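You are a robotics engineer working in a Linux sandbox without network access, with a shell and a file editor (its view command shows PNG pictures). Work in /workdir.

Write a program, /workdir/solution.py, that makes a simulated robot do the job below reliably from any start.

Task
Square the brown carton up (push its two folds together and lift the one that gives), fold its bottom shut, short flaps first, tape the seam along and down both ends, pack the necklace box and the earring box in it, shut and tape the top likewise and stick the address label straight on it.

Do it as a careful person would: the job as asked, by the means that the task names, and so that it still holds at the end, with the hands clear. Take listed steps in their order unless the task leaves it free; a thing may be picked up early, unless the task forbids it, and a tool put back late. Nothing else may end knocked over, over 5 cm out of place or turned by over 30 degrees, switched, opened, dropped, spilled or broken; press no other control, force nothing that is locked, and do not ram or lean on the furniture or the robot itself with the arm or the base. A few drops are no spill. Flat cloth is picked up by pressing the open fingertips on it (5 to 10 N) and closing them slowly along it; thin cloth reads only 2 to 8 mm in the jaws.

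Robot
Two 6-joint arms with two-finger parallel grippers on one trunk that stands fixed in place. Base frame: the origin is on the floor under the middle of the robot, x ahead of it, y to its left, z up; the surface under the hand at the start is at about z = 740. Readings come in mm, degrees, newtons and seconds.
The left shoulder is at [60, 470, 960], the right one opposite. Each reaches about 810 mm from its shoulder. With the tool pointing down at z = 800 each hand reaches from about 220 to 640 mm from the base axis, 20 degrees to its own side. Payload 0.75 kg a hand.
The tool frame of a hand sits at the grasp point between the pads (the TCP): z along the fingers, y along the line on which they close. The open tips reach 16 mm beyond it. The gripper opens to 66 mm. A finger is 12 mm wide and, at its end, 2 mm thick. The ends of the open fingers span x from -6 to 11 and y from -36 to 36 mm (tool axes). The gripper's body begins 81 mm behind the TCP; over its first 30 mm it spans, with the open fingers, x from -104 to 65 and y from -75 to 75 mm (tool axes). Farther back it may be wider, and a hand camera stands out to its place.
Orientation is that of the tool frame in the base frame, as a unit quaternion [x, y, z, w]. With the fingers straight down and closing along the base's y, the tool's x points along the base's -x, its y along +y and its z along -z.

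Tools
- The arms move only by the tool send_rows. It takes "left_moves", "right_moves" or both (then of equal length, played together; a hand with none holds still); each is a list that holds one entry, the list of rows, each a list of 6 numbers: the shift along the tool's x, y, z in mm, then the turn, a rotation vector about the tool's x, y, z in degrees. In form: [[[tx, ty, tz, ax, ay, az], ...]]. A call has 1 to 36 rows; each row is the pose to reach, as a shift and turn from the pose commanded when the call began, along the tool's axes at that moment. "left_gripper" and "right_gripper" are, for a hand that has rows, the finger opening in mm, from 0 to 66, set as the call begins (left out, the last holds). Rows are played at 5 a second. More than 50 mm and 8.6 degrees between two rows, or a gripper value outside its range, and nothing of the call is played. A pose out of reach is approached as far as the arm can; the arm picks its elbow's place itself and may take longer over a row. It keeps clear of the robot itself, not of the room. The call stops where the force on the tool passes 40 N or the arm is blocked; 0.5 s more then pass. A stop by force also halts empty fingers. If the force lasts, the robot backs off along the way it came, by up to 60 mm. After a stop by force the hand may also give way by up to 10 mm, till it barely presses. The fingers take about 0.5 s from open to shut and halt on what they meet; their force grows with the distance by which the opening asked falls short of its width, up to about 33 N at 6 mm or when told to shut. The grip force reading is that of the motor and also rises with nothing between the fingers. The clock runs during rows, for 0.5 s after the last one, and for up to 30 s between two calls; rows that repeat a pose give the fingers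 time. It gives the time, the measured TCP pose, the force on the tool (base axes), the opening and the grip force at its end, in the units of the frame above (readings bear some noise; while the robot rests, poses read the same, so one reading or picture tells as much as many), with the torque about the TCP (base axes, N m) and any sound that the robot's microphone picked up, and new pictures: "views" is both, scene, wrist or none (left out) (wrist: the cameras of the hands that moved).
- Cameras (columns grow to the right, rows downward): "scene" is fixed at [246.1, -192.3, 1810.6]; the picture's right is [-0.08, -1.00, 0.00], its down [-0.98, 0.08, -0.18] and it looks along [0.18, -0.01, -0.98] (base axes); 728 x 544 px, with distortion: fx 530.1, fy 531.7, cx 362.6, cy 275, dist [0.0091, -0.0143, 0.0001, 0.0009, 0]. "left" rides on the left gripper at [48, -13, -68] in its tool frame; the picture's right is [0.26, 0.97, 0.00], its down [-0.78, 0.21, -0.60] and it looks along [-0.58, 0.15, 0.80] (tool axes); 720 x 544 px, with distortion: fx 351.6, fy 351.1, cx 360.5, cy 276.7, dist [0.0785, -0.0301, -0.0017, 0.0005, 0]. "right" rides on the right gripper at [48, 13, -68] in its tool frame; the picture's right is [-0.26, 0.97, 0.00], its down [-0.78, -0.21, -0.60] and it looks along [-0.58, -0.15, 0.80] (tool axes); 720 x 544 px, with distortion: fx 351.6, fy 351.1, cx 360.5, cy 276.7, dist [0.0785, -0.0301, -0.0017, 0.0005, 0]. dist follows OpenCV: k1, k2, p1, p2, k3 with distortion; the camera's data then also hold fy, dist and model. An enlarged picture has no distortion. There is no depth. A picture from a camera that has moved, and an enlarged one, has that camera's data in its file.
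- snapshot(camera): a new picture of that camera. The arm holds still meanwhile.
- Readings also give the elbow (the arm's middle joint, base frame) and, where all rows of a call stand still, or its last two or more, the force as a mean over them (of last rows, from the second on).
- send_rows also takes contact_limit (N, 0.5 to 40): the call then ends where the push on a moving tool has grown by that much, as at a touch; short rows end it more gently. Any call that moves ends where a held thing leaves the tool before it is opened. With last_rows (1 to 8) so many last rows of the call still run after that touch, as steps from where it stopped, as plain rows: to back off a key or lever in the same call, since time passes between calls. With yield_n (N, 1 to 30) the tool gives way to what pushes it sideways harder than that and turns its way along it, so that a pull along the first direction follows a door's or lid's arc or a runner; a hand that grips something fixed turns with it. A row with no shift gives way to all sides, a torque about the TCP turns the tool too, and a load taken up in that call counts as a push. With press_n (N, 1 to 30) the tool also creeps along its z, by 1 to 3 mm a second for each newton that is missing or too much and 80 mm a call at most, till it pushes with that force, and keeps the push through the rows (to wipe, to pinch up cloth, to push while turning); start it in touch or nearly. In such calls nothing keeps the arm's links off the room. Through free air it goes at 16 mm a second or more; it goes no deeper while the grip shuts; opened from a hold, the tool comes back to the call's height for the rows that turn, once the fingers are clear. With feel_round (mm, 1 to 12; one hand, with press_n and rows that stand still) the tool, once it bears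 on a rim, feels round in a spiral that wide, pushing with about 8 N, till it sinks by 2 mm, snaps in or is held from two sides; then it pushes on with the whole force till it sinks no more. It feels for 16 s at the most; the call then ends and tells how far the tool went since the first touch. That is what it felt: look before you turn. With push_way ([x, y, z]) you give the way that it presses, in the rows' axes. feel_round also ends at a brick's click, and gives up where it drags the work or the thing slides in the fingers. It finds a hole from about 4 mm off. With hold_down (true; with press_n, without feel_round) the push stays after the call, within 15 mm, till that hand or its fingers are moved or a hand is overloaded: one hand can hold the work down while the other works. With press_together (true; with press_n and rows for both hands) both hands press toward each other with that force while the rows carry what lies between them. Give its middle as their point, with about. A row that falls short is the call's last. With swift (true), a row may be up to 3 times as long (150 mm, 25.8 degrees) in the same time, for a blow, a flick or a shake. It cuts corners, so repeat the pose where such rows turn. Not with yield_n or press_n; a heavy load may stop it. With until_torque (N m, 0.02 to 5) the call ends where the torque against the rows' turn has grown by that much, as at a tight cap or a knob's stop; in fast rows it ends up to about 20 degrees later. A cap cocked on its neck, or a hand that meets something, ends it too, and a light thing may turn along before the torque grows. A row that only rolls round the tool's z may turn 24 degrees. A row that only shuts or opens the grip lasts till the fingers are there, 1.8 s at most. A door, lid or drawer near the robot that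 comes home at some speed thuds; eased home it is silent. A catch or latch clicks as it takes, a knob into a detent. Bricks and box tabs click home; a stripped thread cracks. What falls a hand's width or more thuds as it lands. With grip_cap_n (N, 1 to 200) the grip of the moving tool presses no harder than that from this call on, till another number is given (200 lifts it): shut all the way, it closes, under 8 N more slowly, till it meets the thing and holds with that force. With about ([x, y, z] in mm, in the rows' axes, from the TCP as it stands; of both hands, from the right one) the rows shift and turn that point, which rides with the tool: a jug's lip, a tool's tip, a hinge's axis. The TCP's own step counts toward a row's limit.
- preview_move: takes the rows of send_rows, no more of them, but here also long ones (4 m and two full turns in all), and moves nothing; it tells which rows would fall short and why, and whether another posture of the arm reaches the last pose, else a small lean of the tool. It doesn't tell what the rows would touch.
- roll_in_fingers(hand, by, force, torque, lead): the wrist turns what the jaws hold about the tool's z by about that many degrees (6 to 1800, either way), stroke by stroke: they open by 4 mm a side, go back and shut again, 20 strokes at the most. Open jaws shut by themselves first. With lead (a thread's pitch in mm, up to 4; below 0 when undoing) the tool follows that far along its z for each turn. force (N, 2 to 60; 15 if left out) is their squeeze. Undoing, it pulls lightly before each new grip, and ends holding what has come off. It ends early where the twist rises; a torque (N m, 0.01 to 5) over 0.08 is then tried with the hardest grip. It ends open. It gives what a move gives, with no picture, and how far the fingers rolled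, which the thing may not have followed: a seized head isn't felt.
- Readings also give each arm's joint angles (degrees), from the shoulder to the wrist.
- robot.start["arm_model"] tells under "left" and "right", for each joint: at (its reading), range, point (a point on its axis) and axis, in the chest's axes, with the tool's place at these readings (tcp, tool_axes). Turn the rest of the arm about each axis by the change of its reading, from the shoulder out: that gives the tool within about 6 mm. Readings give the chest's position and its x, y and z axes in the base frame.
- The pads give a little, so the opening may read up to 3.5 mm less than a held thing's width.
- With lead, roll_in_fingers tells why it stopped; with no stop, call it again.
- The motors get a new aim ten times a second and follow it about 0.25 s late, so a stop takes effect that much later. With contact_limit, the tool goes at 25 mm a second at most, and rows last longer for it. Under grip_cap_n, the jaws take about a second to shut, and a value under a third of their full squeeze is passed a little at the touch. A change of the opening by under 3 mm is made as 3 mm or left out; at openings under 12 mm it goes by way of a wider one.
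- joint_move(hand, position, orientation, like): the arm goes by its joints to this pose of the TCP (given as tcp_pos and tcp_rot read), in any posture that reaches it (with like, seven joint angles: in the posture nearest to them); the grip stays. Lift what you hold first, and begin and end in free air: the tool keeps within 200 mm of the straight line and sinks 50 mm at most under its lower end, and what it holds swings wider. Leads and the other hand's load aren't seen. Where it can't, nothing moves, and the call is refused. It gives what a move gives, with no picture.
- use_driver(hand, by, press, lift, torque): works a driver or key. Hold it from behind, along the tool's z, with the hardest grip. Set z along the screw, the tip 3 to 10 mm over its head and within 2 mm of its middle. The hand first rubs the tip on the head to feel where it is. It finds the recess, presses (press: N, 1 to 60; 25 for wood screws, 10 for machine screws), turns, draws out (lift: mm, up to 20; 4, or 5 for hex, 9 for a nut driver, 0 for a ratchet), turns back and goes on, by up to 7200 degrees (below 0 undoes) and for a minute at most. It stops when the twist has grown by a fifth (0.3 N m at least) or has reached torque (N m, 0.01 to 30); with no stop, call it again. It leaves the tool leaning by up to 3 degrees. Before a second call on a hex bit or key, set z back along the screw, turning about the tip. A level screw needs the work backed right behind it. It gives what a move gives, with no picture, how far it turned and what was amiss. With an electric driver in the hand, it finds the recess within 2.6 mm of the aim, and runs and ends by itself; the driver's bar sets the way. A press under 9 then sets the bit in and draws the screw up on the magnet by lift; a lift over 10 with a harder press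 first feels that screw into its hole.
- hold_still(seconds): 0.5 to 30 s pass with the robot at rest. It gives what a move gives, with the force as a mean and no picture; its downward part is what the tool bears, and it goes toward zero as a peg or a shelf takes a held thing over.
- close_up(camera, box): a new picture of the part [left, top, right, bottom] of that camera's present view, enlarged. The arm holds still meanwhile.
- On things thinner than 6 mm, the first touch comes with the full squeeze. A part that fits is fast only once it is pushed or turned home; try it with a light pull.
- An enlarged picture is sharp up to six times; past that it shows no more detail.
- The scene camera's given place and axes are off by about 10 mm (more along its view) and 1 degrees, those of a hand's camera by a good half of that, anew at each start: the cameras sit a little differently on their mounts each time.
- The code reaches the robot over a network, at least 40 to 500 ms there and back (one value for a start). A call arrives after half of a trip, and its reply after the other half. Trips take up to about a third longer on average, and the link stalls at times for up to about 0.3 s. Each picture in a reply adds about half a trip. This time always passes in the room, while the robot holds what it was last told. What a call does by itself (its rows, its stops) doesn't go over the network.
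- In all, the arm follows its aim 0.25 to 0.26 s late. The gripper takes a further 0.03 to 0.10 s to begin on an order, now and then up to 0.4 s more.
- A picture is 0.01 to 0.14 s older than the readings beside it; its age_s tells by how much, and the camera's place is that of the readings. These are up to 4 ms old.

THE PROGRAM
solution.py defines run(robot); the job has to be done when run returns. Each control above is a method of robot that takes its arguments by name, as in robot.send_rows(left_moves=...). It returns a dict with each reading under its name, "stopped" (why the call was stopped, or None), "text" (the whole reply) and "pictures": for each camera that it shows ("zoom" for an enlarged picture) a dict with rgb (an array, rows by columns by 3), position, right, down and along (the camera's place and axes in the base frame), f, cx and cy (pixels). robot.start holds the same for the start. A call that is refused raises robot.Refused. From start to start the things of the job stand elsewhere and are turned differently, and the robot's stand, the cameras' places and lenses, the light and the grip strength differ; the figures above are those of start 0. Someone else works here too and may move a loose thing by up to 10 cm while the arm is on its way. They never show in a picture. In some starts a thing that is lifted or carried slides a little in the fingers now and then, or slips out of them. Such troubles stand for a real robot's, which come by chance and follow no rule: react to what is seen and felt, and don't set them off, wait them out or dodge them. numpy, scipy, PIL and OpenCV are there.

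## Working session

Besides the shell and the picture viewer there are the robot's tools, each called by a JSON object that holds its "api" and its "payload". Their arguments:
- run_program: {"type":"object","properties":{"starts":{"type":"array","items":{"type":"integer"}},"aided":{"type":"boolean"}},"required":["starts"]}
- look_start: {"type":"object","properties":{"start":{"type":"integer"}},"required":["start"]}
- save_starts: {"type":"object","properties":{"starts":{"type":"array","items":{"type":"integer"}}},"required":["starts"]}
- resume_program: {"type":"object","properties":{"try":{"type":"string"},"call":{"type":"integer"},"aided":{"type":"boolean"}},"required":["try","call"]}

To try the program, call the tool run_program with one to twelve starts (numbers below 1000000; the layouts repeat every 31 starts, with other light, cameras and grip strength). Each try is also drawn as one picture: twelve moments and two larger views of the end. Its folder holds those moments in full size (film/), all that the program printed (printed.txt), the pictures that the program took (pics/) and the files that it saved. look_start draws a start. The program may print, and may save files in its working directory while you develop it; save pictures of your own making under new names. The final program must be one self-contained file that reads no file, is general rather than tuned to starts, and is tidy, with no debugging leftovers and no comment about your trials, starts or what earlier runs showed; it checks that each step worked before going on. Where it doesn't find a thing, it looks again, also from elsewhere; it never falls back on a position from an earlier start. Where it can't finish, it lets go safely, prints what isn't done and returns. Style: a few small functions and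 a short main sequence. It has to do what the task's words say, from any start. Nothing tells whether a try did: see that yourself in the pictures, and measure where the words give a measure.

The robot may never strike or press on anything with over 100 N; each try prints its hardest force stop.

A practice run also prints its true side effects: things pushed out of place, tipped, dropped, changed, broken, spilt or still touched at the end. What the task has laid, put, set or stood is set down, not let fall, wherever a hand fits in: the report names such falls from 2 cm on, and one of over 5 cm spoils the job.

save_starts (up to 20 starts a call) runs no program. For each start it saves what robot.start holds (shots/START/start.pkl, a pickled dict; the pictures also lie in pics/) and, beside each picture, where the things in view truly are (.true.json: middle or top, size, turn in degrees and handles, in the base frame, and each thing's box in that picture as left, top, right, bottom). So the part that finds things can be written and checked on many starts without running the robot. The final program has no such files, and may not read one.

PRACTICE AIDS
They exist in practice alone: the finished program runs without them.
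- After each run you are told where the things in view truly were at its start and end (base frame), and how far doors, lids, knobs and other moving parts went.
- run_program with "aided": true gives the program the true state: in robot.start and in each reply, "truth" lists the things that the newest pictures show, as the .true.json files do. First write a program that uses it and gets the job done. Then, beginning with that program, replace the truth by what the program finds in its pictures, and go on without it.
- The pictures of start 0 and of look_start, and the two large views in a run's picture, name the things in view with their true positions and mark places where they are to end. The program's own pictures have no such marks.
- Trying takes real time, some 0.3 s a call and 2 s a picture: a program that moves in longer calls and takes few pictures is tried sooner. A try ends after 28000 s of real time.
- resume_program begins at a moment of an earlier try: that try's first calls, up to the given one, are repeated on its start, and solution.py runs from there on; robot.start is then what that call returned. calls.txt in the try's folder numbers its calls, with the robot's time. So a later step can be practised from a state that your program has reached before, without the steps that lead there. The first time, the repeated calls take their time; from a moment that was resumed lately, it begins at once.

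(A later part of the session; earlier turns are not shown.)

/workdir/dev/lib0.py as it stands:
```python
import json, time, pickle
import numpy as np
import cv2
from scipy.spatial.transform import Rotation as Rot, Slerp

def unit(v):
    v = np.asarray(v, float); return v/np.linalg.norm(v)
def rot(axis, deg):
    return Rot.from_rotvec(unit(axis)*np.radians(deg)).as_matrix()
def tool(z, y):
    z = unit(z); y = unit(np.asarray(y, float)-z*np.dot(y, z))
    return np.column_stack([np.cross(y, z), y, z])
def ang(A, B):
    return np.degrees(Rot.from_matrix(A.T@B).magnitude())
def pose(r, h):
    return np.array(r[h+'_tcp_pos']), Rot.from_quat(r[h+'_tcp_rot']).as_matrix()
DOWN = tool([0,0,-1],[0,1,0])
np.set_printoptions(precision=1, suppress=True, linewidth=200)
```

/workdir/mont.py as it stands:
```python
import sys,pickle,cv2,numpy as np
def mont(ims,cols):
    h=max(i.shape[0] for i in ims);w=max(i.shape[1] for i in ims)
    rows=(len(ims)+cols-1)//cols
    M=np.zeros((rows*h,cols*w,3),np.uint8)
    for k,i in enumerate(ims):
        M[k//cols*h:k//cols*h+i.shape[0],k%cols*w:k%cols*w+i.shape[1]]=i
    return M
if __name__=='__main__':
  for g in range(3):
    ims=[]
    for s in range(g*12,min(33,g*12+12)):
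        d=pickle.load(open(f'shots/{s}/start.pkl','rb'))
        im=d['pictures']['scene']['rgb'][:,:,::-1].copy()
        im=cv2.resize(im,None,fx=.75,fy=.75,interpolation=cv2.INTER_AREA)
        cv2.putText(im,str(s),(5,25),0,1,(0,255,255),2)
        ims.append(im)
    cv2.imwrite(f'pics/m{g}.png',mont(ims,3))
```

{"api": "run_program", "payload": {"starts": [0]}}

```text
start 0: the program ran to its end; ended at 26 s after 26 calls; force stops 0; side effects: none; picture: runs/004_start0/film.png
truly, at the start (base frame, mm): brown carton middle [374.0, -156.0, 742.0], turned -81.0 degrees; necklace box middle [393.0, 24.0, 755.0], turned 120.0 degrees; brown carton inside top [330.0, -163.0, 818.0], turned -81.0 degrees; earring box middle [369.0, 173.0, 757.0], turned 145.0 degrees; address label middle [564.0, 72.0, 815.0], turned -60.0 degrees; brown carton left bottom flap middle [285.0, -140.0, 748.0], turned to 0.0 degrees (shut 90.0, open 0.0); brown carton left wall middle [369.0, -126.0, 748.0], turned to 2.0 degrees (shut 90.0, open 0.0); brown carton front bottom flap middle [286.0, -170.0, 742.0], turned to 0.0 degrees (shut 90.0, open 0.0); brown carton left top flap middle [453.0, -113.0, 748.0], turned to 0.0 degrees (shut 90.0, open 0.0); brown carton front top flap middle [461.0, -142.0, 742.0], turned to 0.0 degrees (shut 90.0, open 0.0); brown carton back bottom flap middle [310.0, -318.0, 751.0], turned to 0.0 degrees (shut 90.0, open 0.0); brown carton back wall middle [398.0, -304.0, 751.0], turned to 178.0 degrees (shut 90.0, open 0.0); brown carton back top flap middle [485.0, -290.0, 751.0], turned to 0.0 degrees (shut 90.0, open 0.0); label feeder middle [597.0, 91.0, 777.0], turned -60.0 degrees; duster middle [386.0, 402.0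, 760.0], its own corners [[372.0, 421.0, 741.0], [335.0, 330.0, 746.0], [440.0, 340.0, 741.0], [442.0, 512.0, 741.0]], 18% lying open
truly, at the end (base frame, mm): brown carton middle [374.0, -156.0, 742.0], turned -81.0 degrees; necklace box middle [393.0, 24.0, 755.0], turned 120.0 degrees; brown carton inside top [330.0, -163.0, 818.0], turned -81.0 degrees; earring box middle [369.0, 173.0, 757.0], turned 145.0 degrees; address label middle [564.0, 72.0, 815.0], turned -60.0 degrees; red tape gun middle [435.0, -491.0, 769.0], turned -8.0 degrees; brown carton right top flap middle [486.0, -320.0, 744.0], turned to -0.0 degrees (shut 90.0, open 0.0); brown carton back top flap middle [485.0, -290.0, 751.0], turned to 0.0 degrees (shut 90.0, open 0.0); pen pot middle [845.0, -580.0, 789.0], turned 110.0 degrees; brown carton back wall middle [398.0, -304.0, 751.0], turned to 178.0 degrees (shut 90.0, open 0.0); brown carton right bottom flap middle [319.0, -347.0, 744.0], turned to -0.0 degrees (shut 90.0, open 0.0); brown carton back bottom flap middle [310.0, -318.0, 751.0], turned to 0.0 degrees (shut 90.0, open 0.0); brown carton left bottom flap middle [285.0, -140.0, 748.0], turned to 0.0 degrees (shut 90.0, open 0.0); carton leaflet middle [796.0, -287.0, 873.0], turned -88.0 degrees; brown carton left wall middle [369.0, -126.0, 748.0], turned to 2.0 degrees (shut 90.0, open 0.0); brown carton front bottom flap middle [286.0, -170.0, 742.0], turned to 0.0 degrees (shut 90.0, open 0.0)
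truly, parts that move: brown carton left bottom flap turns from 90 (shut) to 0 (open) degrees: 0 at the start, 0 to 0 on the way, 0 at the end; brown carton left wall turns from 90 (shut) to 0 (open) degrees: 2 at the start, 2 to 2 on the way, 2 at the end; brown carton front bottom flap turns from 90 (shut) to 0 (open) degrees: 0 at the start, 0 to 0 on the way, 0 at the end; brown carton left top flap turns from 90 (shut) to 0 (open) degrees: 0 at the start, 0 to 0 on the way, 0 at the end; brown carton front top flap turns from 90 (shut) to 0 (open) degrees: 0 at the start, 0 to 0 on the way, 0 at the end; brown carton back bottom flap turns from 90 (shut) to 0 (open) degrees: 0 at the start, 0 to 0 on the way, 0 at the end; brown carton back wall turns from 90 (shut) to 0 (open) degrees: 178 at the start, 178 to 178 on the way, 178 at the end; brown carton back top flap turns from 90 (shut) to 0 (open) degrees: 0 at the start, 0 to 0 on the way, 0 at the end
'right hand would fall short': 'row 2 (row 2: the arm is stretched; short by 365.0 mm and 0.0 degrees; no clear posture reaches the last pose from here)', 'pictures': {}}
[398.3, -479.4, 938.3] [0.0, 1.0, 0.001, -0.018] 3.1
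[398.2, -479.5, 938.3] [0.0, 1.0, 0.001, -0.017] 4.0
[398.1, -479.5, 938.3] [0.0, 1.0, 0.001, -0.017] 5.0
t: 5.9
left_tcp_pos: [274.8, 94.7, 1059.0]
left_tcp_rot: [0.0, 1.0, 0.006, -0.003]
left_wrist_force: [-0.2, 0.3, -0.4]
left_moment: [0.05, -0.08, 0.02]
left_opening: 66.0
left_grip_force: 0.0
left_joint angles: [60.2, 15.2, 0.0, 70.0, 0.0, 95.6, 60.1]
left_elbow: [128.2, 352.0, 1233.9]
right_tcp_pos: [398.4, -479.4, 933.5]
right_tcp_rot: [0.0, 1.0, 0.001, -0.011]
right_wrist_force: [8.7, -0.2, 2.0]
right_moment: [-0.04, 0.4, -0.01]
right_opening: 66.0
right_grip_force: 0.1
right_joint angles: [-1.6, 2.1, 0.0, 112.5, 0.1, 66.9, -1.7]
right_elbow: [129.8, -471.9, 1258.0]
right joints allow a turn about the tool's z of: [170.0, -170.0]
chest position: [0.1, 0.0, 960.1]
chest axes: [[1.0, 0.0, 0.0], [0.0, 1.0, 0.0], [0.0, 0.0, 1.0]]
[395.9, -479.4, 935.2] [0.0, 1.0, 0.001, -0.019] 7.0
[20, 0, 0] [379.7, -479.1, 939.8] [0.0, 1.0, 0.001, -0.017] 8.0 [13.2, 0.7, -0.1]
[-20, 0, 0] [395.6, -479.5, 947.3] [0.0, 1.0, 0.001, -0.003] 8.9 [-11.6, 0.6, -3.3]
[0, 20, 0] [396.5, -461.9, 947.6] [0.001, 1.0, 0.001, -0.003] 9.8 [-11.6, -0.5, -3.5]
[0, -20, 0] [396.7, -478.4, 947.1] [0.0, 1.0, 0.001, -0.004] 10.8 [-10.8, 0.7, -1.7]
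[0, 0, 2] [396.9, -479.2, 946.5] [0.0, 1.0, 0.001, -0.004] 11.7 [-5.4, 0.8, 2.6]
[0, 0, 2] [398.0, -479.3, 946.0] [0.0, 1.0, 0.001, -0.003] 12.7 [-2.0, 0.8, 3.9]
[0, 0, 2] [398.9, -479.5, 944.6] [0.0, 1.0, 0.001, -0.001] 13.6 [0.1, -0.5, 6.9]
[0, 0, -6] [397.7, -479.4, 944.7] [0.0, 1.0, 0.001, -0.004] 14.5 [-6.9, 0.0, -3.3]
wall 22.59144353866577
jm right [ 520. -400.  830.] err [-6.  -1.8 -4.5] [-0.1  1.2  0.3] 16.8 [-12.7, -2.7, 2.2] [8.5, 31.7, 0.0, 90.2, 0.2, 59.2, 98.1]
jm right [ 550. -410.  810.] err [-3.8 -1.2 -5.6] [ 0.4  0.9 -0.2] 18.6 [-16.5, -5.1, 3.0] [16.2, 43.5, 0.0, 76.6, -24.9, 69.8, 116.9]
jm right [ 520. -480.  900.] err [ -2.5   0.4 -21.1] [ 0.   2.7 -0.3] 21.4 [17.5, -0.2, -4.2] [-1.2, 27.6, 0.0, 85.9, -0.1, 69.2, -0.9]
jm right [ 520. -590.  900.] err [-2.6  2.3 -5.6] [ 0.2  0.8 -0.2] 24.0 [-14.9, 4.4, -1.7] [-14.4, 28.0, 0.0, 82.0, 0.0, 70.8, -104.3]
jm right [ 540. -590.  810.] err [-5.6  1.9 -4.6] [0.  1.2 0.3] 25.6 [-14.5, 5.2, 3.0] [-19.5, 42.0, 0.0, 76.8, 14.7, 68.1, -116.0]
wall 44.57596135139465
```

```bash
cd /workdir; head -8 runs/004_start0/printed.txt | cut -c1-300; grep -n "dict_keys" runs/004_start0/printed.txt; ls runs/004_start0/pics/*.png; python3 -c "
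import cv2,glob
from mont import mont
fs=sorted(glob.glob('runs/004_start0/pics/*.png'))
ims=[cv2.imread(f) for f in fs[3:]]
cv2.imwrite('pics/a.png',mont(ims[1:7],2))
"
```

```text
jm right [ 400. -480.  950.] err [ -1.4   0.9 -11.7] [0.1 2.1 0. ] 1.9 [14.0, -0.6, 0.2] [-1.5, 2.2, 0.0, 111.3, 0.1, 68.7, -1.6]
t: 1.9
left_tcp_pos: [274.7, 94.7, 1059.1]
left_tcp_rot: [0.001, 1.0, 0.006, -0.003]
left_wrist_force: [-1.2, 1.1, -0.3]
left_moment: [0.06, -0.07, 0.02]
left_opening: 66.0
left_grip_force: 0.0
20:chest axes: [[1.0, 0.0, 0.0], [0.0, 1.0, 0.0], [0.0, 0.0, 1.0]] dict_keys(['stopped', 'text', 't', 'left_tcp_pos', 'left_tcp_rot', 'left_wrist_force', 'left_moment', 'left_opening', 'left_grip_force', 'left_joint angles', 'left_elbow', 'right_tcp_pos', 'right_tcp_rot', 'right_wrist_force', 'right_moment', 'right_opening', 'right_grip_force', 'right_joint angles', 'right_elbow', 'chest position', 'chest axes', 'pictures'])
runs/004_start0/pics/000_left.png
runs/004_start0/pics/000_right.png
runs/004_start0/pics/000_scene.png
runs/004_start0/pics/006_right.png
runs/004_start0/pics/020_right.png
runs/004_start0/pics/022_right.png
runs/004_start0/pics/024_right.png
runs/004_start0/pics/027_right.png
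runs/004_start0/pics/029_right.png
runs/004_start0/pics/030_scene.png
```

View /workdir/pics/a.png

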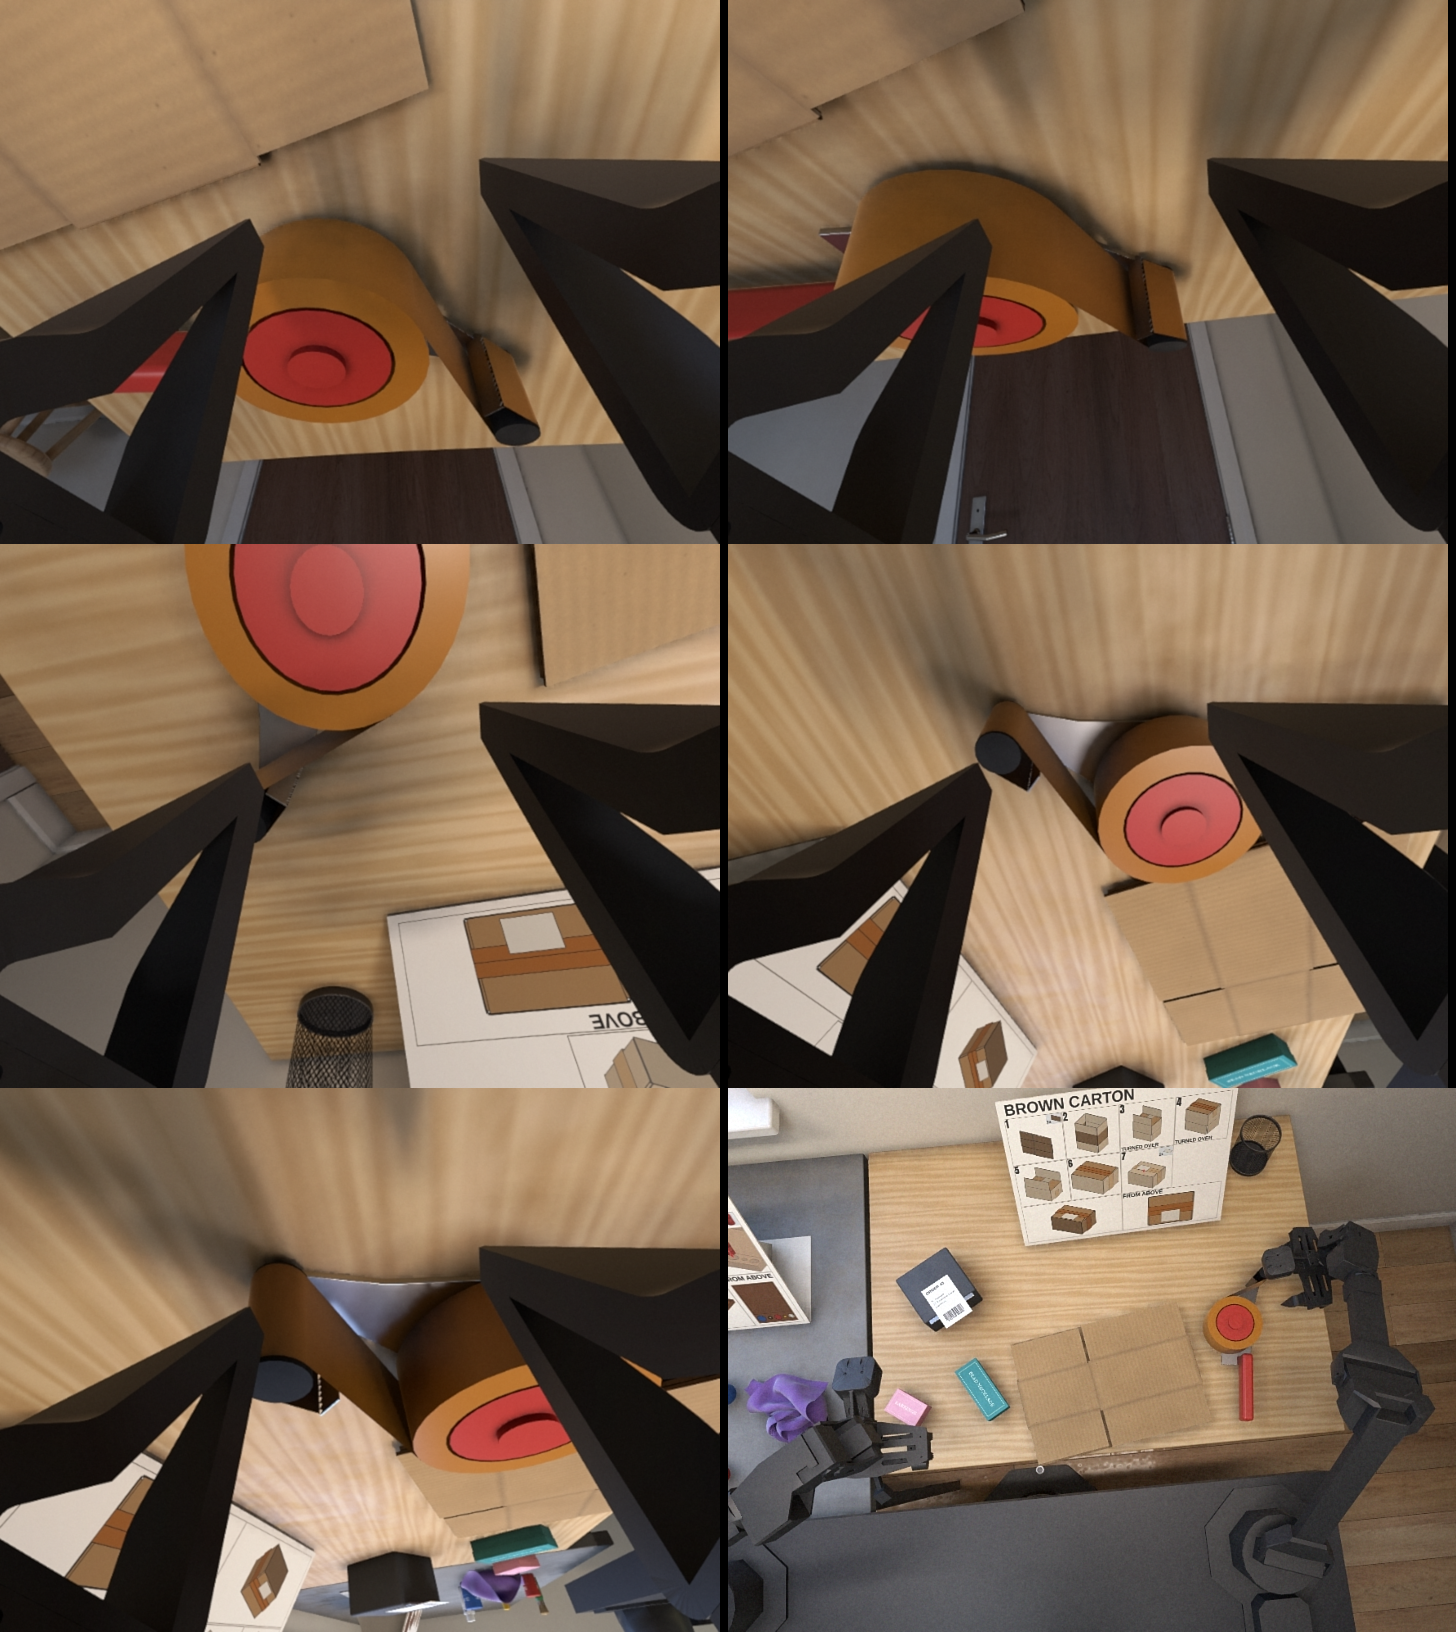

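```bash
cd /workdir; cat >> dev/lib0.py <<'E'

SIDE = {'left': 1, 'right': -1}
UPPER, FORE, HAND = 305.9, 300.0, 199.8
LO = np.array([-175, -104, 2, -175, -105, -175.]); HI = np.array([175, 70, 178, 175, 126, 175.])
FLANGE = np.array([[0,0,1],[0,1,0],[-1,0,0.]])
def rx(a):
    c, s = np.cos(np.radians(a)), np.sin(np.radians(a)); return np.array([[1,0,0],[0,c,-s],[0,s,c]])
def ry(a):
    c, s = np.cos(np.radians(a)), np.sin(np.radians(a)); return np.array([[c,0,s],[0,1,0],[-s,0,c]])
def rz(a):
    c, s = np.cos(np.radians(a)), np.sin(np.radians(a)); return np.array([[c,-s,0],[s,c,0],[0,0,1]])
def chain(h, q):
    s = SIDE[h]
    base = np.array([60, 470*s, 960.]); A = rz(-s*q[0])
    elbow = base + A@ry(q[1]-78.75)@[UPPER,0,0]
    F = A@ry(q[1]+q[2]-90); wrist = elbow + F[:,0]*FORE
    G = F@rx(-s*q[3]); H = G@ry(q[4]); R = H@rx(-s*q[5])@FLANGE
    p = wrist + R[:,2]*HAND
    axes = np.array([[0,0,-s], A[:,1], A[:,1], -s*F[:,0], G[:,1], -s*R[:,2]])
    pts = np.array([base, base, elbow, wrist, wrist, wrist])
    return p, R, axes, pts
def fk(h, q):
    return chain(h, q)[:2]
def jac(h, q):
    p, R, axes, pts = chain(h, q)
    return np.vstack([np.cross(axes, p-pts).T/1000, axes.T])
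def ik_all(h, p, R):
    s = SIDE[h]
    w = np.asarray(p, float) - R[:,2]*HAND - [60, 470*s, 960]
    d = np.linalg.norm(w)
    if d > UPPER+FORE-0.5 or d < 20: return []
    az = np.degrees(np.arctan2(w[1], w[0])); el = np.degrees(np.arcsin(w[2]/d))
    e1 = el + np.degrees(np.arccos((UPPER**2+d*d-FORE**2)/(2*UPPER*d)))
    e2 = el - np.degrees(np.arccos((FORE**2+d*d-UPPER**2)/(2*FORE*d)))
    q2 = 78.75-e1; q3 = 90-q2-e2
    M = (rz(az)@ry(-e2)).T@R@FLANGE.T
    b = np.degrees(np.arccos(np.clip(M[0,0], -1, 1)))
    a = np.degrees(np.arctan2(M[1,0], -M[2,0])); c = np.degrees(np.arctan2(M[0,1], M[0,2]))
    wrap = lambda v: (v+180) % 360-180
    return [np.array([-s*az, q2, q3, wrap(-s*(a+k)), m*b, wrap(-s*(c+k))]) for k, m in ((0, 1), (180, -1))]
def ik(h, p, R, near):
    sol = ik_all(h, p, R)
    return min(sol, key=lambda q: np.abs(q-near).sum()) if sol else None
def joints(r, h):
    return np.delete(np.array(r[h+'_joint angles'], float), 2)

class Log:
    def __init__(self, robot):
        self.robot = robot; self.start = robot.start; self.Refused = robot.Refused; self.calls = []
    def __getattr__(self, name):
        def f(**kw):
            r = getattr(self.robot, name)(**kw)
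            self.calls.append((name, kw, {k: v for k, v in r.items() if k != 'pictures'}))
            return r
        return f
    def save(self, extra=None):
        pickle.dump((self.calls, extra), open('log.pkl', 'wb'))
E
cat > dev/e2.py <<'E'
def run(robot):
    robot=Log(robot); rng=np.random.default_rng(1); data=[]
    cmd={}
    home={'left':np.array([400,280,1000.]),'right':np.array([400,-280,1000.])}
    for h in home:
        r=robot.joint_move(hand=h,position=home[h].tolist(),orientation=Rot.from_matrix(DOWN).as_quat().tolist()); cmd[h]=(home[h],DOWN)
    for k in range(70):
        tg={}
        for h in home:
            while True:
                if k%3==0:
                    p=home[h]+rng.uniform(-1,1,3)*[130,130,90]+[0,0,10]
                    R=rot(np.append(rng.normal(size=2),0),rng.uniform(0,50))@rz(rng.uniform(-60,60))@DOWN
                else:
                    sc=[0,25,8][k%3]
                    p=cmd[h][0]+rng.normal(size=3)*sc*.6; R=rot(rng.normal(size=3),sc/4)@cmd[h][1]
                q=ik(h,p,R,joints(r,h))
                if q is not None and (q>LO+8).all() and (q<HI-8).all() and q[4]>20 and p[2]>900 and p[0]<540: break
            tg[h]=(p,R)
        n=max(int(np.ceil(max(np.linalg.norm(tg[h][0]-cmd[h][0])/25,ang(tg[h][1],cmd[h][1])/6))) for h in home)
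        kw={}
        for h in home:
            d=cmd[h][1].T@(tg[h][0]-cmd[h][0]); w=np.degrees(Rot.from_matrix(cmd[h][1].T@tg[h][1]).as_rotvec())
            kw[h+'_moves']=[[(np.append(d,w)*(i+1)/n).tolist() for i in range(n)]]
        r=robot.send_rows(**kw)
        if r['stopped']: print(r['stopped'])
        for h in home:
            data.append((h,cmd[h],tg[h],n,{k:v for k,v in r.items() if k.startswith(h)}))
            cmd[h]=tg[h]
    robot.save(data)
E
cat dev/lib0.py dev/e2.py > solution.py
```

```text
(no output)
```

{"api": "run_program", "payload": {"starts": [0,1], "aided": true}}

```text
start 0: the program ran to its end; ended at 128 s after 72 calls; force stops 0; side effects: none; picture: runs/005_start0/film.png
truly, at the start (base frame, mm): brown carton middle [374.0, -156.0, 742.0], turned -81.0 degrees; necklace box middle [393.0, 24.0, 755.0], turned 120.0 degrees; brown carton inside top [330.0, -163.0, 818.0], turned -81.0 degrees; earring box middle [369.0, 173.0, 757.0], turned 145.0 degrees; address label middle [564.0, 72.0, 815.0], turned -60.0 degrees; brown carton left bottom flap middle [285.0, -140.0, 748.0], turned to 0.0 degrees (shut 90.0, open 0.0); brown carton left wall middle [369.0, -126.0, 748.0], turned to 2.0 degrees (shut 90.0, open 0.0); brown carton front bottom flap middle [286.0, -170.0, 742.0], turned to 0.0 degrees (shut 90.0, open 0.0); brown carton left top flap middle [453.0, -113.0, 748.0], turned to 0.0 degrees (shut 90.0, open 0.0); brown carton front top flap middle [461.0, -142.0, 742.0], turned to 0.0 degrees (shut 90.0, open 0.0); brown carton back bottom flap middle [310.0, -318.0, 751.0], turned to 0.0 degrees (shut 90.0, open 0.0); brown carton back wall middle [398.0, -304.0, 751.0], turned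 to 178.0 degrees (shut 90.0, open 0.0); brown carton back top flap middle [485.0, -290.0, 751.0], turned to 0.0 degrees (shut 90.0, open 0.0); label feeder middle [597.0, 91.0, 777.0], turned -60.0 degrees; duster middle [386.0, 402.0, 760.0], its own corners [[372.0, 421.0, 741.0], [335.0, 330.0, 746.0], [440.0, 340.0, 741.0], [442.0, 512.0, 741.0]], 18% lying open
truly, at the end (base frame, mm): brown carton middle [374.0, -156.0, 742.0], turned -81.0 degrees; necklace box middle [393.0, 24.0, 755.0], turned 120.0 degrees; brown carton inside top [330.0, -163.0, 818.0], turned -81.0 degrees; earring box middle [369.0, 173.0, 757.0], turned 145.0 degrees; address label middle [564.0, 72.0, 815.0], turned -60.0 degrees; brown carton back top flap middle [485.0, -290.0, 751.0], turned to 0.0 degrees (shut 90.0, open 0.0); brown carton back wall middle [398.0, -304.0, 751.0], turned to 178.0 degrees (shut 90.0, open 0.0); red tape gun middle [435.0, -491.0, 769.0], turned -8.0 degrees; brown carton back bottom flap middle [310.0, -318.0, 751.0], turned to 0.0 degrees (shut 90.0, open 0.0); brown carton front top flap middle [461.0, -142.0, 742.0], turned to 0.0 degrees (shut 90.0, open 0.0); brown carton left top flap middle [453.0, -113.0, 748.0], turned to 0.0 degrees (shut 90.0, open 0.0); brown carton left wall middle [369.0, -126.0, 748.0], turned to 2.0 degrees (shut 90.0, open 0.0); carton leaflet middle [796.0, -287.0, 873.0], turned -88.0 degrees; brown carton front bottom flap middle [286.0, -170.0, 742.0], turned to 0.0 degrees (shut 90.0, open 0.0); brown carton left bottom flap middle [285.0, -140.0, 748.0], turned to 0.0 degrees (shut 90.0, open 0.0); duster middle [386.0, 402.0, 760.0], its own corners [[372.0, 421.0, 741.0], [335.0, 330.0, 746.0], [440.0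, 340.0, 741.0], [442.0, 512.0, 741.0]], 18% lying open
truly, parts that move: brown carton left bottom flap turns from 90 (shut) to 0 (open) degrees: 0 at the start, 0 to 0 on the way, 0 at the end; brown carton left wall turns from 90 (shut) to 0 (open) degrees: 2 at the start, 2 to 2 on the way, 2 at the end; brown carton front bottom flap turns from 90 (shut) to 0 (open) degrees: 0 at the start, 0 to 0 on the way, 0 at the end; brown carton left top flap turns from 90 (shut) to 0 (open) degrees: 0 at the start, 0 to 0 on the way, 0 at the end; brown carton front top flap turns from 90 (shut) to 0 (open) degrees: 0 at the start, 0 to 0 on the way, 0 at the end; brown carton back bottom flap turns from 90 (shut) to 0 (open) degrees: 0 at the start, 0 to 0 on the way, 0 at the end; brown carton back wall turns from 90 (shut) to 0 (open) degrees: 178 at the start, 178 to 178 on the way, 178 at the end; brown carton back top flap turns from 90 (shut) to 0 (open) degrees: 0 at the start, 0 to 0 on the way, 0 at the end

start 1: the program ran to its end; ended at 121 s after 72 calls; force stops 0; side effects: none; picture: runs/005_start1/film.png
truly, at the start (base frame, mm): brown carton middle [491.0, -74.0, 742.0], turned -79.0 degrees; necklace box middle [311.0, 116.0, 755.0], turned -21.0 degrees; brown carton inside top [447.0, -83.0, 818.0], turned -79.0 degrees; earring box middle [447.0, 111.0, 757.0], turned 6.0 degrees; address label middle [578.0, 132.0, 815.0], turned -65.0 degrees; brown carton left bottom flap middle [402.0, -61.0, 748.0], turned to 0.0 degrees (shut 90.0, open 0.0); brown carton front bottom flap middle [404.0, -91.0, 742.0], turned to 0.0 degrees (shut 90.0, open 0.0); brown carton left wall middle [485.0, -44.0, 748.0],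 turned to 2.0 degrees (shut 90.0, open 0.0); brown carton back bottom flap middle [433.0, -238.0, 751.0], turned to 0.0 degrees (shut 90.0, open 0.0); brown carton back wall middle [520.0, -221.0, 751.0], turned to 178.0 degrees (shut 90.0, open 0.0); brown carton left top flap middle [568.0, -28.0, 748.0], turned to 0.0 degrees (shut 90.0, open 0.0); brown carton front top flap middle [578.0, -57.0, 742.0], turned to 0.0 degrees (shut 90.0, open 0.0); brown carton back top flap middle [607.0, -204.0, 751.0], turned to 0.0 degrees (shut 90.0, open 0.0); duster middle [386.0, 452.0, 760.0], its own corners [[372.0, 471.0, 741.0], [335.0, 380.0, 746.0], [440.0, 390.0, 741.0], [442.0, 562.0, 741.0]], 18% lying open; label feeder middle [612.0, 148.0, 777.0], turned -65.0 degrees; red tape gun middle [435.0, -432.0, 769.0], turned 17.0 degrees
truly, at the end (base frame, mm): brown carton middle [491.0, -74.0, 742.0], turned -79.0 degrees; necklace box middle [311.0, 116.0, 755.0], turned -21.0 degrees; brown carton inside top [447.0, -83.0, 818.0], turned -79.0 degrees; earring box middle [447.0, 111.0, 757.0], turned 6.0 degrees; address label middle [578.0, 132.0, 815.0], turned -65.0 degrees; red tape gun middle [435.0, -432.0, 769.0], turned 17.0 degrees; brown carton back bottom flap middle [433.0, -238.0, 751.0], turned to 0.0 degrees (shut 90.0, open 0.0); brown carton back wall middle [520.0, -221.0, 751.0], turned to 178.0 degrees (shut 90.0, open 0.0); brown carton back top flap middle [607.0, -204.0, 751.0], turned to 0.0 degrees (shut 90.0, open 0.0); carton leaflet middle [766.0, -242.0, 873.0], turned -88.0 degrees; brown carton front bottom flap middle [404.0, -91.0, 742.0], turned to 0.0 degrees (shut 90.0, open 0.0); brown carton left bottom flap middle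 [402.0, -61.0, 748.0], turned to 0.0 degrees (shut 90.0, open 0.0); brown carton left wall middle [485.0, -44.0, 748.0], turned to 2.0 degrees (shut 90.0, open 0.0); brown carton front top flap middle [578.0, -57.0, 742.0], turned to 0.0 degrees (shut 90.0, open 0.0); brown carton left top flap middle [568.0, -28.0, 748.0], turned to 0.0 degrees (shut 90.0, open 0.0); duster middle [386.0, 452.0, 760.0], its own corners [[372.0, 471.0, 741.0], [335.0, 380.0, 746.0], [440.0, 390.0, 741.0], [442.0, 562.0, 741.0]], 18% lying open
truly, parts that move: brown carton left bottom flap turns from 90 (shut) to 0 (open) degrees: 0 at the start, 0 to 0 on the way, 0 at the end; brown carton front bottom flap turns from 90 (shut) to 0 (open) degrees: 0 at the start, 0 to 0 on the way, 0 at the end; brown carton left wall turns from 90 (shut) to 0 (open) degrees: 2 at the start, 2 to 2 on the way, 2 at the end; brown carton back bottom flap turns from 90 (shut) to 0 (open) degrees: 0 at the start, 0 to 0 on the way, 0 at the end; brown carton back wall turns from 90 (shut) to 0 (open) degrees: 178 at the start, 178 to 178 on the way, 178 at the end; brown carton left top flap turns from 90 (shut) to 0 (open) degrees: 0 at the start, 0 to 0 on the way, 0 at the end; brown carton front top flap turns from 90 (shut) to 0 (open) degrees: 0 at the start, 0 to 0 on the way, 0 at the end; brown carton back top flap turns from 90 (shut) to 0 (open) degrees: 0 at the start, 0 to 0 on the way, 0 at the end
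```

```bash
cd /workdir; ls runs/005_start0; cat > dev/id.py <<'E'
exec(open('dev/lib0.py').read())
import matplotlib; matplotlib.use('Agg'); import matplotlib.pyplot as plt
E
python3 -c "import matplotlib" ; pip list 2>/dev/null | head -30
cat > dev/id.py <<'E'
exec(open('dev/lib0.py').read())
np.set_printoptions(precision=2)
for run in ('005_start0','005_start1'):
  calls,data=pickle.load(open(f'runs/{run}/log.pkl','rb'))
  for hh in ('left','right'):
    E=[];D=[];Q=[];T=[];FK=[];G=[];K=[]
    prev=None
    for k,(h,c0,c1,n,r) in enumerate([d for d in data if d[0]==hh]):
        q=joints(r,h); p,R=pose(r,h); pf,Rf=fk(h,q); FK.append(np.append(pf-p,ang(R,Rf)))
        qc=ik(h,*c1,q); qm=ik(h,p,R,q)
        pe=c0[0]+(c1[0]-c0[0])*0.9; Re=Slerp([0,1],Rot.from_matrix([c0[1],c1[1]]))(0.9).as_matrix()
        D.append(qc-ik(h,pe,Re,q)); E.append(qc-qm); Q.append(qm); K.append(k%3)
        T.append(jac(h,qm).T@np.append(r[h+'_wrist_force'],r[h+'_moment']))
        _,_,ax,pts=chain(h,qm)
        G.append([[np.dot(np.cross(x-pts[j],[0,0,-1]),ax[j])/1000 if j<=m else 0 for x,m in ((pts[2],1),(pts[3],2),(p,5))] for j in range(6)])
    E,D,Q,T,FK,G,K=map(np.array,(E,D,Q,T,FK,G,K))
    print(run,hh,'fk err',FK.mean(0),FK.std(0))
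    for j in range(6):
        m=(K==0)&(np.abs(D[:,j])>.3)
        A=np.column_stack([np.sign(D[m,j]),np.ones(m.sum())]); x=np.linalg.lstsq(A,E[m,j],rcond=None)[0]
        A2=np.column_stack([T[:,j],np.ones(len(T)),G[:,j]]); x2=np.linalg.lstsq(A2,E[:,j],rcond=None)[0]
        A3=np.column_stack([np.sign(D[m,j]),np.ones(m.sum())]); x3=np.linalg.lstsq(A3,T[m,j],rcond=None)[0]
        print(j,m.sum(),'fric,sag deg',x,'res %.2f'%(E[m,j]-A@x).std(),'| deg/Nm,c,grav',x2,'res %.2f'%(E[:,j]-A2@x2).std(),'| tau fric,c',x3,'res %.2f'%(T[m,j]-A3@x3).std())
E
python3 dev/id.py
```

```text
calls.txt
film
film.png
log.pkl
pics
printed.txt
solution.py
005_start0 left fk err [ 0.07 -0.07  0.01  0.11] [0.19 0.23 0.28 0.04]
0 23 fric,sag deg [ 0.28 -0.08] res 0.19 | deg/Nm,c,grav [-0.02 -0.01  0.    0.    0.  ] res 0.27 | tau fric,c [ 0.06 -0.2 ] res 0.61
1 23 fric,sag deg [ 0.83 -0.94] res 0.40 | deg/Nm,c,grav [ 0.22  1.67  6.5  -6.54 -1.93] res 0.87 | tau fric,c [-0.05  0.13] res 1.13
2 22 fric,sag deg [ 0.53 -0.43] res 0.14 | deg/Nm,c,grav [-0.13  0.75 -0.   -3.76  0.17] res 0.20 | tau fric,c [-3.61  0.46] res 1.21
3 22 fric,sag deg [0.35 0.08] res 0.22 | deg/Nm,c,grav [ 0.2  -0.    0.    0.   -3.92] res 0.22 | tau fric,c [0.24 0.07] res 0.23
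4 22 fric,sag deg [0.33 0.1 ] res 0.16 | deg/Nm,c,grav [ 0.06 -0.05  0.    0.   -4.11] res 0.32 | tau fric,c [ 0.62 -0.75] res 2.29
5 22 fric,sag deg [ 0.29 -0.07] res 0.18 | deg/Nm,c,grav [-3.85 -0.01  0.    0.    0.  ] res 0.27 | tau fric,c [-0.03  0.  ] res 0.03
005_start0 right fk err [ 0.03  0.09 -0.06  0.12] [0.18 0.22 0.28 0.05]
0 19 fric,sag deg [ 0.22 -0.05] res 0.09 | deg/Nm,c,grav [-0.07 -0.01  0.    0.    0.  ] res 0.23 | tau fric,c [-0.45  0.06] res 0.90
1 24 fric,sag deg [ 0.88 -0.99] res 0.44 | deg/Nm,c,grav [ 0.06 -2.83 -7.43  7.24 -0.46] res 0.98 | tau fric,c [0.08 0.44] res 1.11
2 21 fric,sag deg [ 0.56 -0.41] res 0.32 | deg/Nm,c,grav [-0.13  0.04  0.    0.3  -1.65] res 0.25 | tau fric,c [-3.93  0.43] res 0.96
3 21 fric,sag deg [0.35 0.04] res 0.13 | deg/Nm,c,grav [ 0.09  0.01  0.    0.   -3.81] res 0.24 | tau fric,c [-0.03  0.04] res 0.35
4 20 fric,sag deg [0.35 0.09] res 0.22 | deg/Nm,c,grav [ 0.1   0.02  0.    0.   -1.01] res 0.33 | tau fric,c [ 1.67 -0.52] res 1.97
5 24 fric,sag deg [0.29 0.02] res 0.16 | deg/Nm,c,grav [-3.33  0.02  0.    0.    0.  ] res 0.28 | tau fric,c [-0.03 -0.01] res 0.03
005_start1 left fk err [ 0.05 -0.03 -0.06  0.12] [0.22 0.23 0.26 0.05]
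0 23 fric,sag deg [ 0.26 -0.05] res 0.17 | deg/Nm,c,grav [-0.01 -0.01  0.    0.    0.  ] res 0.27 | tau fric,c [ 0.12 -0.21] res 0.72
1 23 fric,sag deg [ 0.8 -1. ] res 0.47 | deg/Nm,c,grav [ 0.33  2.31  8.83 -9.4  -1.31] res 0.80 | tau fric,c [0.08 0.13] res 1.31
2 22 fric,sag deg [ 0.55 -0.4 ] res 0.29 | deg/Nm,c,grav [-0.14  0.19  0.   -0.28 -1.81] res 0.24 | tau fric,c [-4.16  0.56] res 1.24
3 22 fric,sag deg [0.39 0.08] res 0.22 | deg/Nm,c,grav [ 0.15 -0.01  0.    0.   -4.37] res 0.24 | tau fric,c [0.19 0.02] res 0.24
4 22 fric,sag deg [0.31 0.05] res 0.23 | deg/Nm,c,grav [ 0.08  0.04  0.    0.   -2.47] res 0.30 | tau fric,c [ 0.86 -0.8 ] res 2.44
5 22 fric,sag deg [ 0.34 -0.03] res 0.20 | deg/Nm,c,grav [-4.33 -0.02  0.    0.   -0.  ] res 0.31 | tau fric,c [-0.03  0.  ] res 0.02
005_start1 right fk err [ 0.02  0.05 -0.09  0.12] [0.22 0.21 0.28 0.04]
0 19 fric,sag deg [0.18 0.  ] res 0.14 | deg/Nm,c,grav [-0.03  0.    0.    0.    0.  ] res 0.23 | tau fric,c [-0.48  0.05] res 1.06
1 24 fric,sag deg [ 0.77 -0.92] res 0.44 | deg/Nm,c,grav [ 0.23 -2.29 -7.29  7.51 -2.29] res 0.80 | tau fric,c [0.45 0.52] res 1.31
2 21 fric,sag deg [ 0.7  -0.42] res 0.31 | deg/Nm,c,grav [-0.13  1.26 -0.   -5.   -0.39] res 0.28 | tau fric,c [-4.57  0.7 ] res 0.87
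3 21 fric,sag deg [0.36 0.07] res 0.21 | deg/Nm,c,grav [ 0.02  0.04  0.    0.   -3.92] res 0.24 | tau fric,c [-0.13  0.05] res 0.47
4 20 fric,sag deg [0.37 0.04] res 0.22 | deg/Nm,c,grav [ 0.06 -0.02  0.    0.   -2.03] res 0.29 | tau fric,c [ 1.7  -0.43] res 2.22
5 24 fric,sag deg [ 0.27 -0.03] res 0.19 | deg/Nm,c,grav [-3.12  0.01  0.    0.   -0.  ] res 0.28 | tau fric,c [-0.02 -0.  ] res 0.04Traceback (most recent call last):
  File "<string>", line 1, in <module>
    import matplotlib
ModuleNotFoundError: No module named 'matplotlib'
```

```bash
cd /workdir; cat > dev/id.py <<'E'
exec(open('dev/lib0.py').read())
np.set_printoptions(precision=2)
al=[]
for run in ('005_start0','005_start1'):
  calls,data=pickle.load(open(f'runs/{run}/log.pkl','rb'))
  for hh in ('left','right'):
    prev=None
    for k,(h,c0,c1,n,r) in enumerate([d for d in data if d[0]==hh]):
        q=joints(r,h); p,R=pose(r,h)
        qc=ik(h,*c1,q); qm=ik(h,p,R,q); q0=ik(h,*c0,q)
        pe=c0[0]+(c1[0]-c0[0])*0.9; Re=Slerp([0,1],Rot.from_matrix([c0[1],c1[1]]))(0.9).as_matrix()
        J=jac(h,qm);F=np.array(r[h+'_wrist_force']);M=np.array(r[h+'_moment'])
        _,_,ax,pts=chain(h,qm)
        G=[[np.dot(np.cross(x-pts[j],[0,0,-1]),ax[j])/1000 if j<=m else 0 for x,m in ((pts[2],1),(pts[3],2),(p,5))] for j in range(6)]
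        al.append(dict(k=k%3,D=(qc-ik(h,pe,Re,q))*10/n,DT=qc-q0,E=qc-qm,T1=J[:3].T@F,T2=J[3:].T@M,G=G,q=qm,mv=qm-prev if prev is not None else qm*0,run=run+hh)); prev=qm
A={k:np.array([a[k] for a in al]) for k in al[0]}
for j in range(6):
    X=np.column_stack([A['E'],np.ones(len(al)),A['G'][:,j]])
    X=np.column_stack([A['T1'][:,j],A['T2'][:,j],np.ones(len(al)),A['G'][:,j]])
    x=np.linalg.lstsq(X,A['E'][:,j],rcond=None)[0]; print(j,x,(A['E'][:,j]-X@x).std(),A['E'][:,j].std())
for j in (0,1,2,4):
  print('joint',j)
  for i in range(72,102): print(A['k'][i],'dcmd %6.2f rate %6.2f moved %6.2f E %5.2f T1 %5.2f T2 %5.2f G %5.2f'%(A['DT'][i,j],A['D'][i,j],A['mv'][i,j],A['E'][i,j],A['T1'][i,j],A['T2'][i,j],A['G'][i,j,1 if j<3 else 2])) if j in(1,2) else None
E
python3 dev/id.py
```

```text
0 [-0.02  0.17 -0.    0.    0.    0.  ] 0.2505098942516338 0.2531245961976856
1 [ 0.06 -1.45  0.32  1.89 -4.17  0.47] 0.7904283797160195 0.9219499334307959
2 [-0.13 -0.08  0.53  0.   -2.07 -0.95] 0.2483799083061283 0.5782594179137341
3 [ 0.07 -2.02  0.02  0.    0.   -2.26] 0.15124369866675763 0.35974838301233236
4 [ 0.02 -0.84  0.01  0.    0.   -1.  ] 0.21531666249083517 0.38082556237978626
5 [ 0.  -3.6  0.   0.   0.  -0. ] 0.2884642843451416 0.32407241735704
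joint 0
joint 1
2 dcmd  -0.34 rate  -0.33 moved  -0.50 E -2.40 T1 -0.04 T2  0.41 G  0.41
0 dcmd  17.92 rate   0.80 moved  15.88 E -0.36 T1  0.75 T2 -0.37 G  0.49
1 dcmd  -7.67 rate  -3.72 moved  -5.61 E -2.41 T1  0.23 T2  0.28 G  0.45
2 dcmd   1.79 rate   1.81 moved  -0.17 E -0.45 T1  1.39 T2 -0.33 G  0.45
0 dcmd -24.15 rate  -2.75 moved -22.54 E -2.06 T1 -0.51 T2  0.38 G  0.33
1 dcmd   1.46 rate   0.79 moved  -0.07 E -0.53 T1  0.91 T2  0.25 G  0.33
2 dcmd   0.16 rate   0.16 moved  -0.04 E -0.33 T1  1.55 T2 -0.43 G  0.33
0 dcmd -25.65 rate  -1.36 moved -24.52 E -1.45 T1 -0.50 T2  0.36 G  0.22
1 dcmd   2.33 rate   1.29 moved   0.52 E  0.36 T1 -1.95 T2  0.30 G  0.22
2 dcmd  -2.02 rate  -1.96 moved  -0.26 E -1.40 T1  0.99 T2  0.31 G  0.22
0 dcmd  63.72 rate   9.17 moved  62.04 E  0.28 T1  2.57 T2 -0.26 G  0.54
1 dcmd  -1.69 rate  -0.78 moved   0.83 E -2.24 T1 -0.74 T2 -0.25 G  0.54
2 dcmd   1.26 rate   1.27 moved  -0.25 E -0.73 T1  2.68 T2 -0.39 G  0.54
0 dcmd -15.93 rate  -0.67 moved -14.12 E -2.55 T1  0.14 T2  0.40 G  0.46
1 dcmd   3.00 rate   1.52 moved   0.72 E -0.27 T1  0.83 T2 -0.34 G  0.46
2 dcmd  -1.07 rate  -1.06 moved   0.06 E -1.40 T1 -1.19 T2  0.38 G  0.46
0 dcmd -11.58 rate  -0.45 moved -10.70 E -2.27 T1 -0.13 T2  0.41 G  0.42
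1 dcmd  -3.56 rate  -1.64 moved  -3.34 E -2.49 T1 -0.31 T2  0.32 G  0.40
2 dcmd   1.83 rate   1.86 moved  -0.09 E -0.56 T1  0.11 T2  0.41 G  0.40
0 dcmd -44.84 rate  -3.46 moved -44.00 E -1.40 T1  0.81 T2 -0.40 G  0.19
1 dcmd  -3.64 rate  -1.81 moved  -3.83 E -1.20 T1 -0.38 T2  0.42 G  0.17
2 dcmd   1.21 rate   1.23 moved  -0.08 E  0.08 T1 -1.31 T2  0.41 G  0.17
0 dcmd  24.96 rate   3.60 moved  24.83 E  0.21 T1 -0.62 T2  0.37 G  0.30
1 dcmd   1.21 rate   0.81 moved   1.22 E  0.20 T1  0.59 T2 -0.31 G  0.30
2 dcmd  -0.20 rate  -0.17 moved  -0.03 E  0.02 T1 -1.42 T2  0.30 G  0.30
0 dcmd  18.08 rate   1.97 moved  18.02 E  0.09 T1  0.78 T2 -0.40 G  0.39
1 dcmd   0.75 rate   0.50 moved   0.71 E  0.13 T1  0.91 T2 -0.38 G  0.40
2 dcmd   1.72 rate   1.74 moved   1.81 E  0.04 T1  1.22 T2 -0.37 G  0.41
0 dcmd  -6.79 rate   0.73 moved  -6.85 E  0.10 T1 -0.84 T2 -0.41 G  0.34
1 dcmd  -0.62 rate  -0.27 moved   0.04 E -0.55 T1 -0.26 T2  0.34 G  0.34
joint 2
2 dcmd  -0.19 rate  -0.20 moved   0.23 E -0.02 T1 -3.90 T2  0.41 G  0.28
0 dcmd -19.54 rate  -0.47 moved -19.13 E -0.42 T1  4.21 T2 -0.37 G  0.28
1 dcmd  11.38 rate   5.39 moved  10.87 E  0.08 T1 -4.19 T2  0.28 G  0.27
2 dcmd  -1.59 rate  -1.64 moved  -0.49 E -1.02 T1  3.74 T2 -0.33 G  0.28
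0 dcmd  30.54 rate   3.59 moved  29.30 E  0.23 T1 -4.77 T2  0.38 G  0.26
1 dcmd  -3.10 rate  -1.57 moved  -2.05 E -0.82 T1  2.64 T2  0.25 G  0.27
2 dcmd  -0.61 rate  -0.60 moved  -0.58 E -0.85 T1  4.11 T2 -0.43 G  0.27
0 dcmd  15.19 rate   1.01 moved  14.57 E -0.23 T1 -4.40 T2  0.36 G  0.29
1 dcmd   1.14 rate   0.53 moved   1.07 E -0.17 T1 -2.06 T2  0.30 G  0.28
2 dcmd  -0.40 rate  -0.46 moved  -0.03 E -0.54 T1 -1.61 T2  0.31 G  0.28
0 dcmd -83.92 rate -14.74 moved -82.55 E -1.90 T1  5.53 T2 -0.26 G  0.30
1 dcmd   4.02 rate   1.98 moved   1.76 E  0.36 T1 -3.63 T2 -0.25 G  0.30
2 dcmd  -1.69 rate  -1.71 moved  -0.33 E -1.00 T1  4.77 T2 -0.39 G  0.30
0 dcmd  39.52 rate   2.02 moved  38.35 E  0.16 T1 -4.84 T2  0.40 G  0.27
1 dcmd  -1.81 rate  -0.90 moved  -1.07 E -0.57 T1  4.48 T2 -0.34 G  0.27
2 dcmd   1.50 rate   1.49 moved   0.72 E  0.20 T1 -3.14 T2  0.38 G  0.27
0 dcmd   5.80 rate   0.32 moved   5.98 E  0.02 T1 -4.71 T2  0.41 G  0.28
1 dcmd   8.13 rate   3.96 moved   7.74 E  0.41 T1 -4.77 T2  0.32 G  0.27
2 dcmd  -1.87 rate  -1.93 moved  -1.07 E -0.39 T1  1.91 T2  0.41 G  0.28
0 dcmd  14.96 rate  -0.15 moved  14.81 E -0.23 T1 -1.20 T2 -0.40 G  0.30
1 dcmd   3.96 rate   2.02 moved   3.49 E  0.24 T1 -3.91 T2  0.42 G  0.30
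2 dcmd   0.15 rate   0.12 moved   0.31 E  0.07 T1 -2.36 T2  0.41 G  0.30
0 dcmd  -9.17 rate  -2.05 moved  -8.46 E -0.64 T1  2.03 T2  0.37 G  0.30
1 dcmd  -2.12 rate  -1.21 moved  -2.03 E -0.73 T1  3.64 T2 -0.31 G  0.30
2 dcmd   1.25 rate   1.23 moved   0.69 E -0.17 T1 -2.10 T2  0.30 G  0.30
0 dcmd -14.63 rate  -0.48 moved -14.06 E -0.74 T1  4.43 T2 -0.40 G  0.29
1 dcmd  -4.22 rate  -2.17 moved  -4.08 E -0.87 T1  4.28 T2 -0.38 G  0.29
2 dcmd  -1.26 rate  -1.29 moved  -1.45 E -0.69 T1  4.89 T2 -0.37 G  0.29
0 dcmd  26.93 rate   1.64 moved  26.11 E  0.14 T1 -0.63 T2 -0.41 G  0.26
1 dcmd  -0.39 rate  -0.15 moved   0.10 E -0.35 T1  1.06 T2  0.34 G  0.26
joint 4
```

```bash
cd /workdir
cat > dev/e3.py <<'E'
def cam_axes(h):
    s=SIDE[h]
    r=np.array([0.26*s,0.97,0]);a=np.array([-0.58,0.15*s,0.80]);a=unit(a);r=unit(r-a*(r@a))
    return np.array([48,-13*s,-68.]),np.column_stack([r,np.cross(a,r),a])
def run(robot):
    robot=Log(robot); rng=np.random.default_rng(2); data=[]
    park={'left':np.array([300,480,1050.]),'right':np.array([300,-560,1050.])}
    def jm(h,p,R,like=None):
        kw={} if like is None else {'like':np.insert(like,2,0).tolist()}
        return robot.joint_move(hand=h,position=list(map(float,p)),orientation=Rot.from_matrix(R).as_quat().tolist(),**kw)
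    for h in park: r=jm(h,park[h],DOWN)
    r=robot.snapshot(camera='scene'); data.append(('scene',r['pictures']['scene'],r.get('truth')))
    for box in ([260,0,520,180],[140,130,420,360],[330,130,620,360]):
        r=robot.close_up(camera='scene',box=box); data.append(('scene',r['pictures']['zoom'],None))
    tgt=np.array([750,-285,860.])
    for h in ('right','left'):
        co,CR=cam_axes(h); n=0
        while n<24:
            c=np.array([rng.uniform(300,520),rng.uniform(-480,-50) if h=='right' else rng.uniform(-200,80),rng.uniform(900,1150)])
            a=unit(tgt-c); d=unit(np.array([0,0,-1.])-a*-a[2]); 
            C=np.column_stack([np.cross(d,a),d,a])@rz(rng.uniform(-180,180))@rx(-rng.uniform(0,22))
            R=C@CR.T; p=c-R@co
            q=ik(h,p,R,joints(r,h))
            if q is None or (q<LO+8).any() or (q>HI-8).any() or abs(q[4])<15 or p[2]<900 or p[0]>570 or (p-R[:,2]*200)[2]<950: continue
            try: r=jm(h,p,R,q)
            except robot.Refused as e: print(e); continue
            r=robot.snapshot(camera=h); n+=1
            data.append((h,r['pictures'][h],{k:v for k,v in r.items() if k.startswith(h)},p,R))
        jm(h,park[h],DOWN)
    pickle.dump(data,open('data.pkl','wb'))
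E
cat dev/lib0.py dev/e3.py > solution.py
```

```text
(no output)
```

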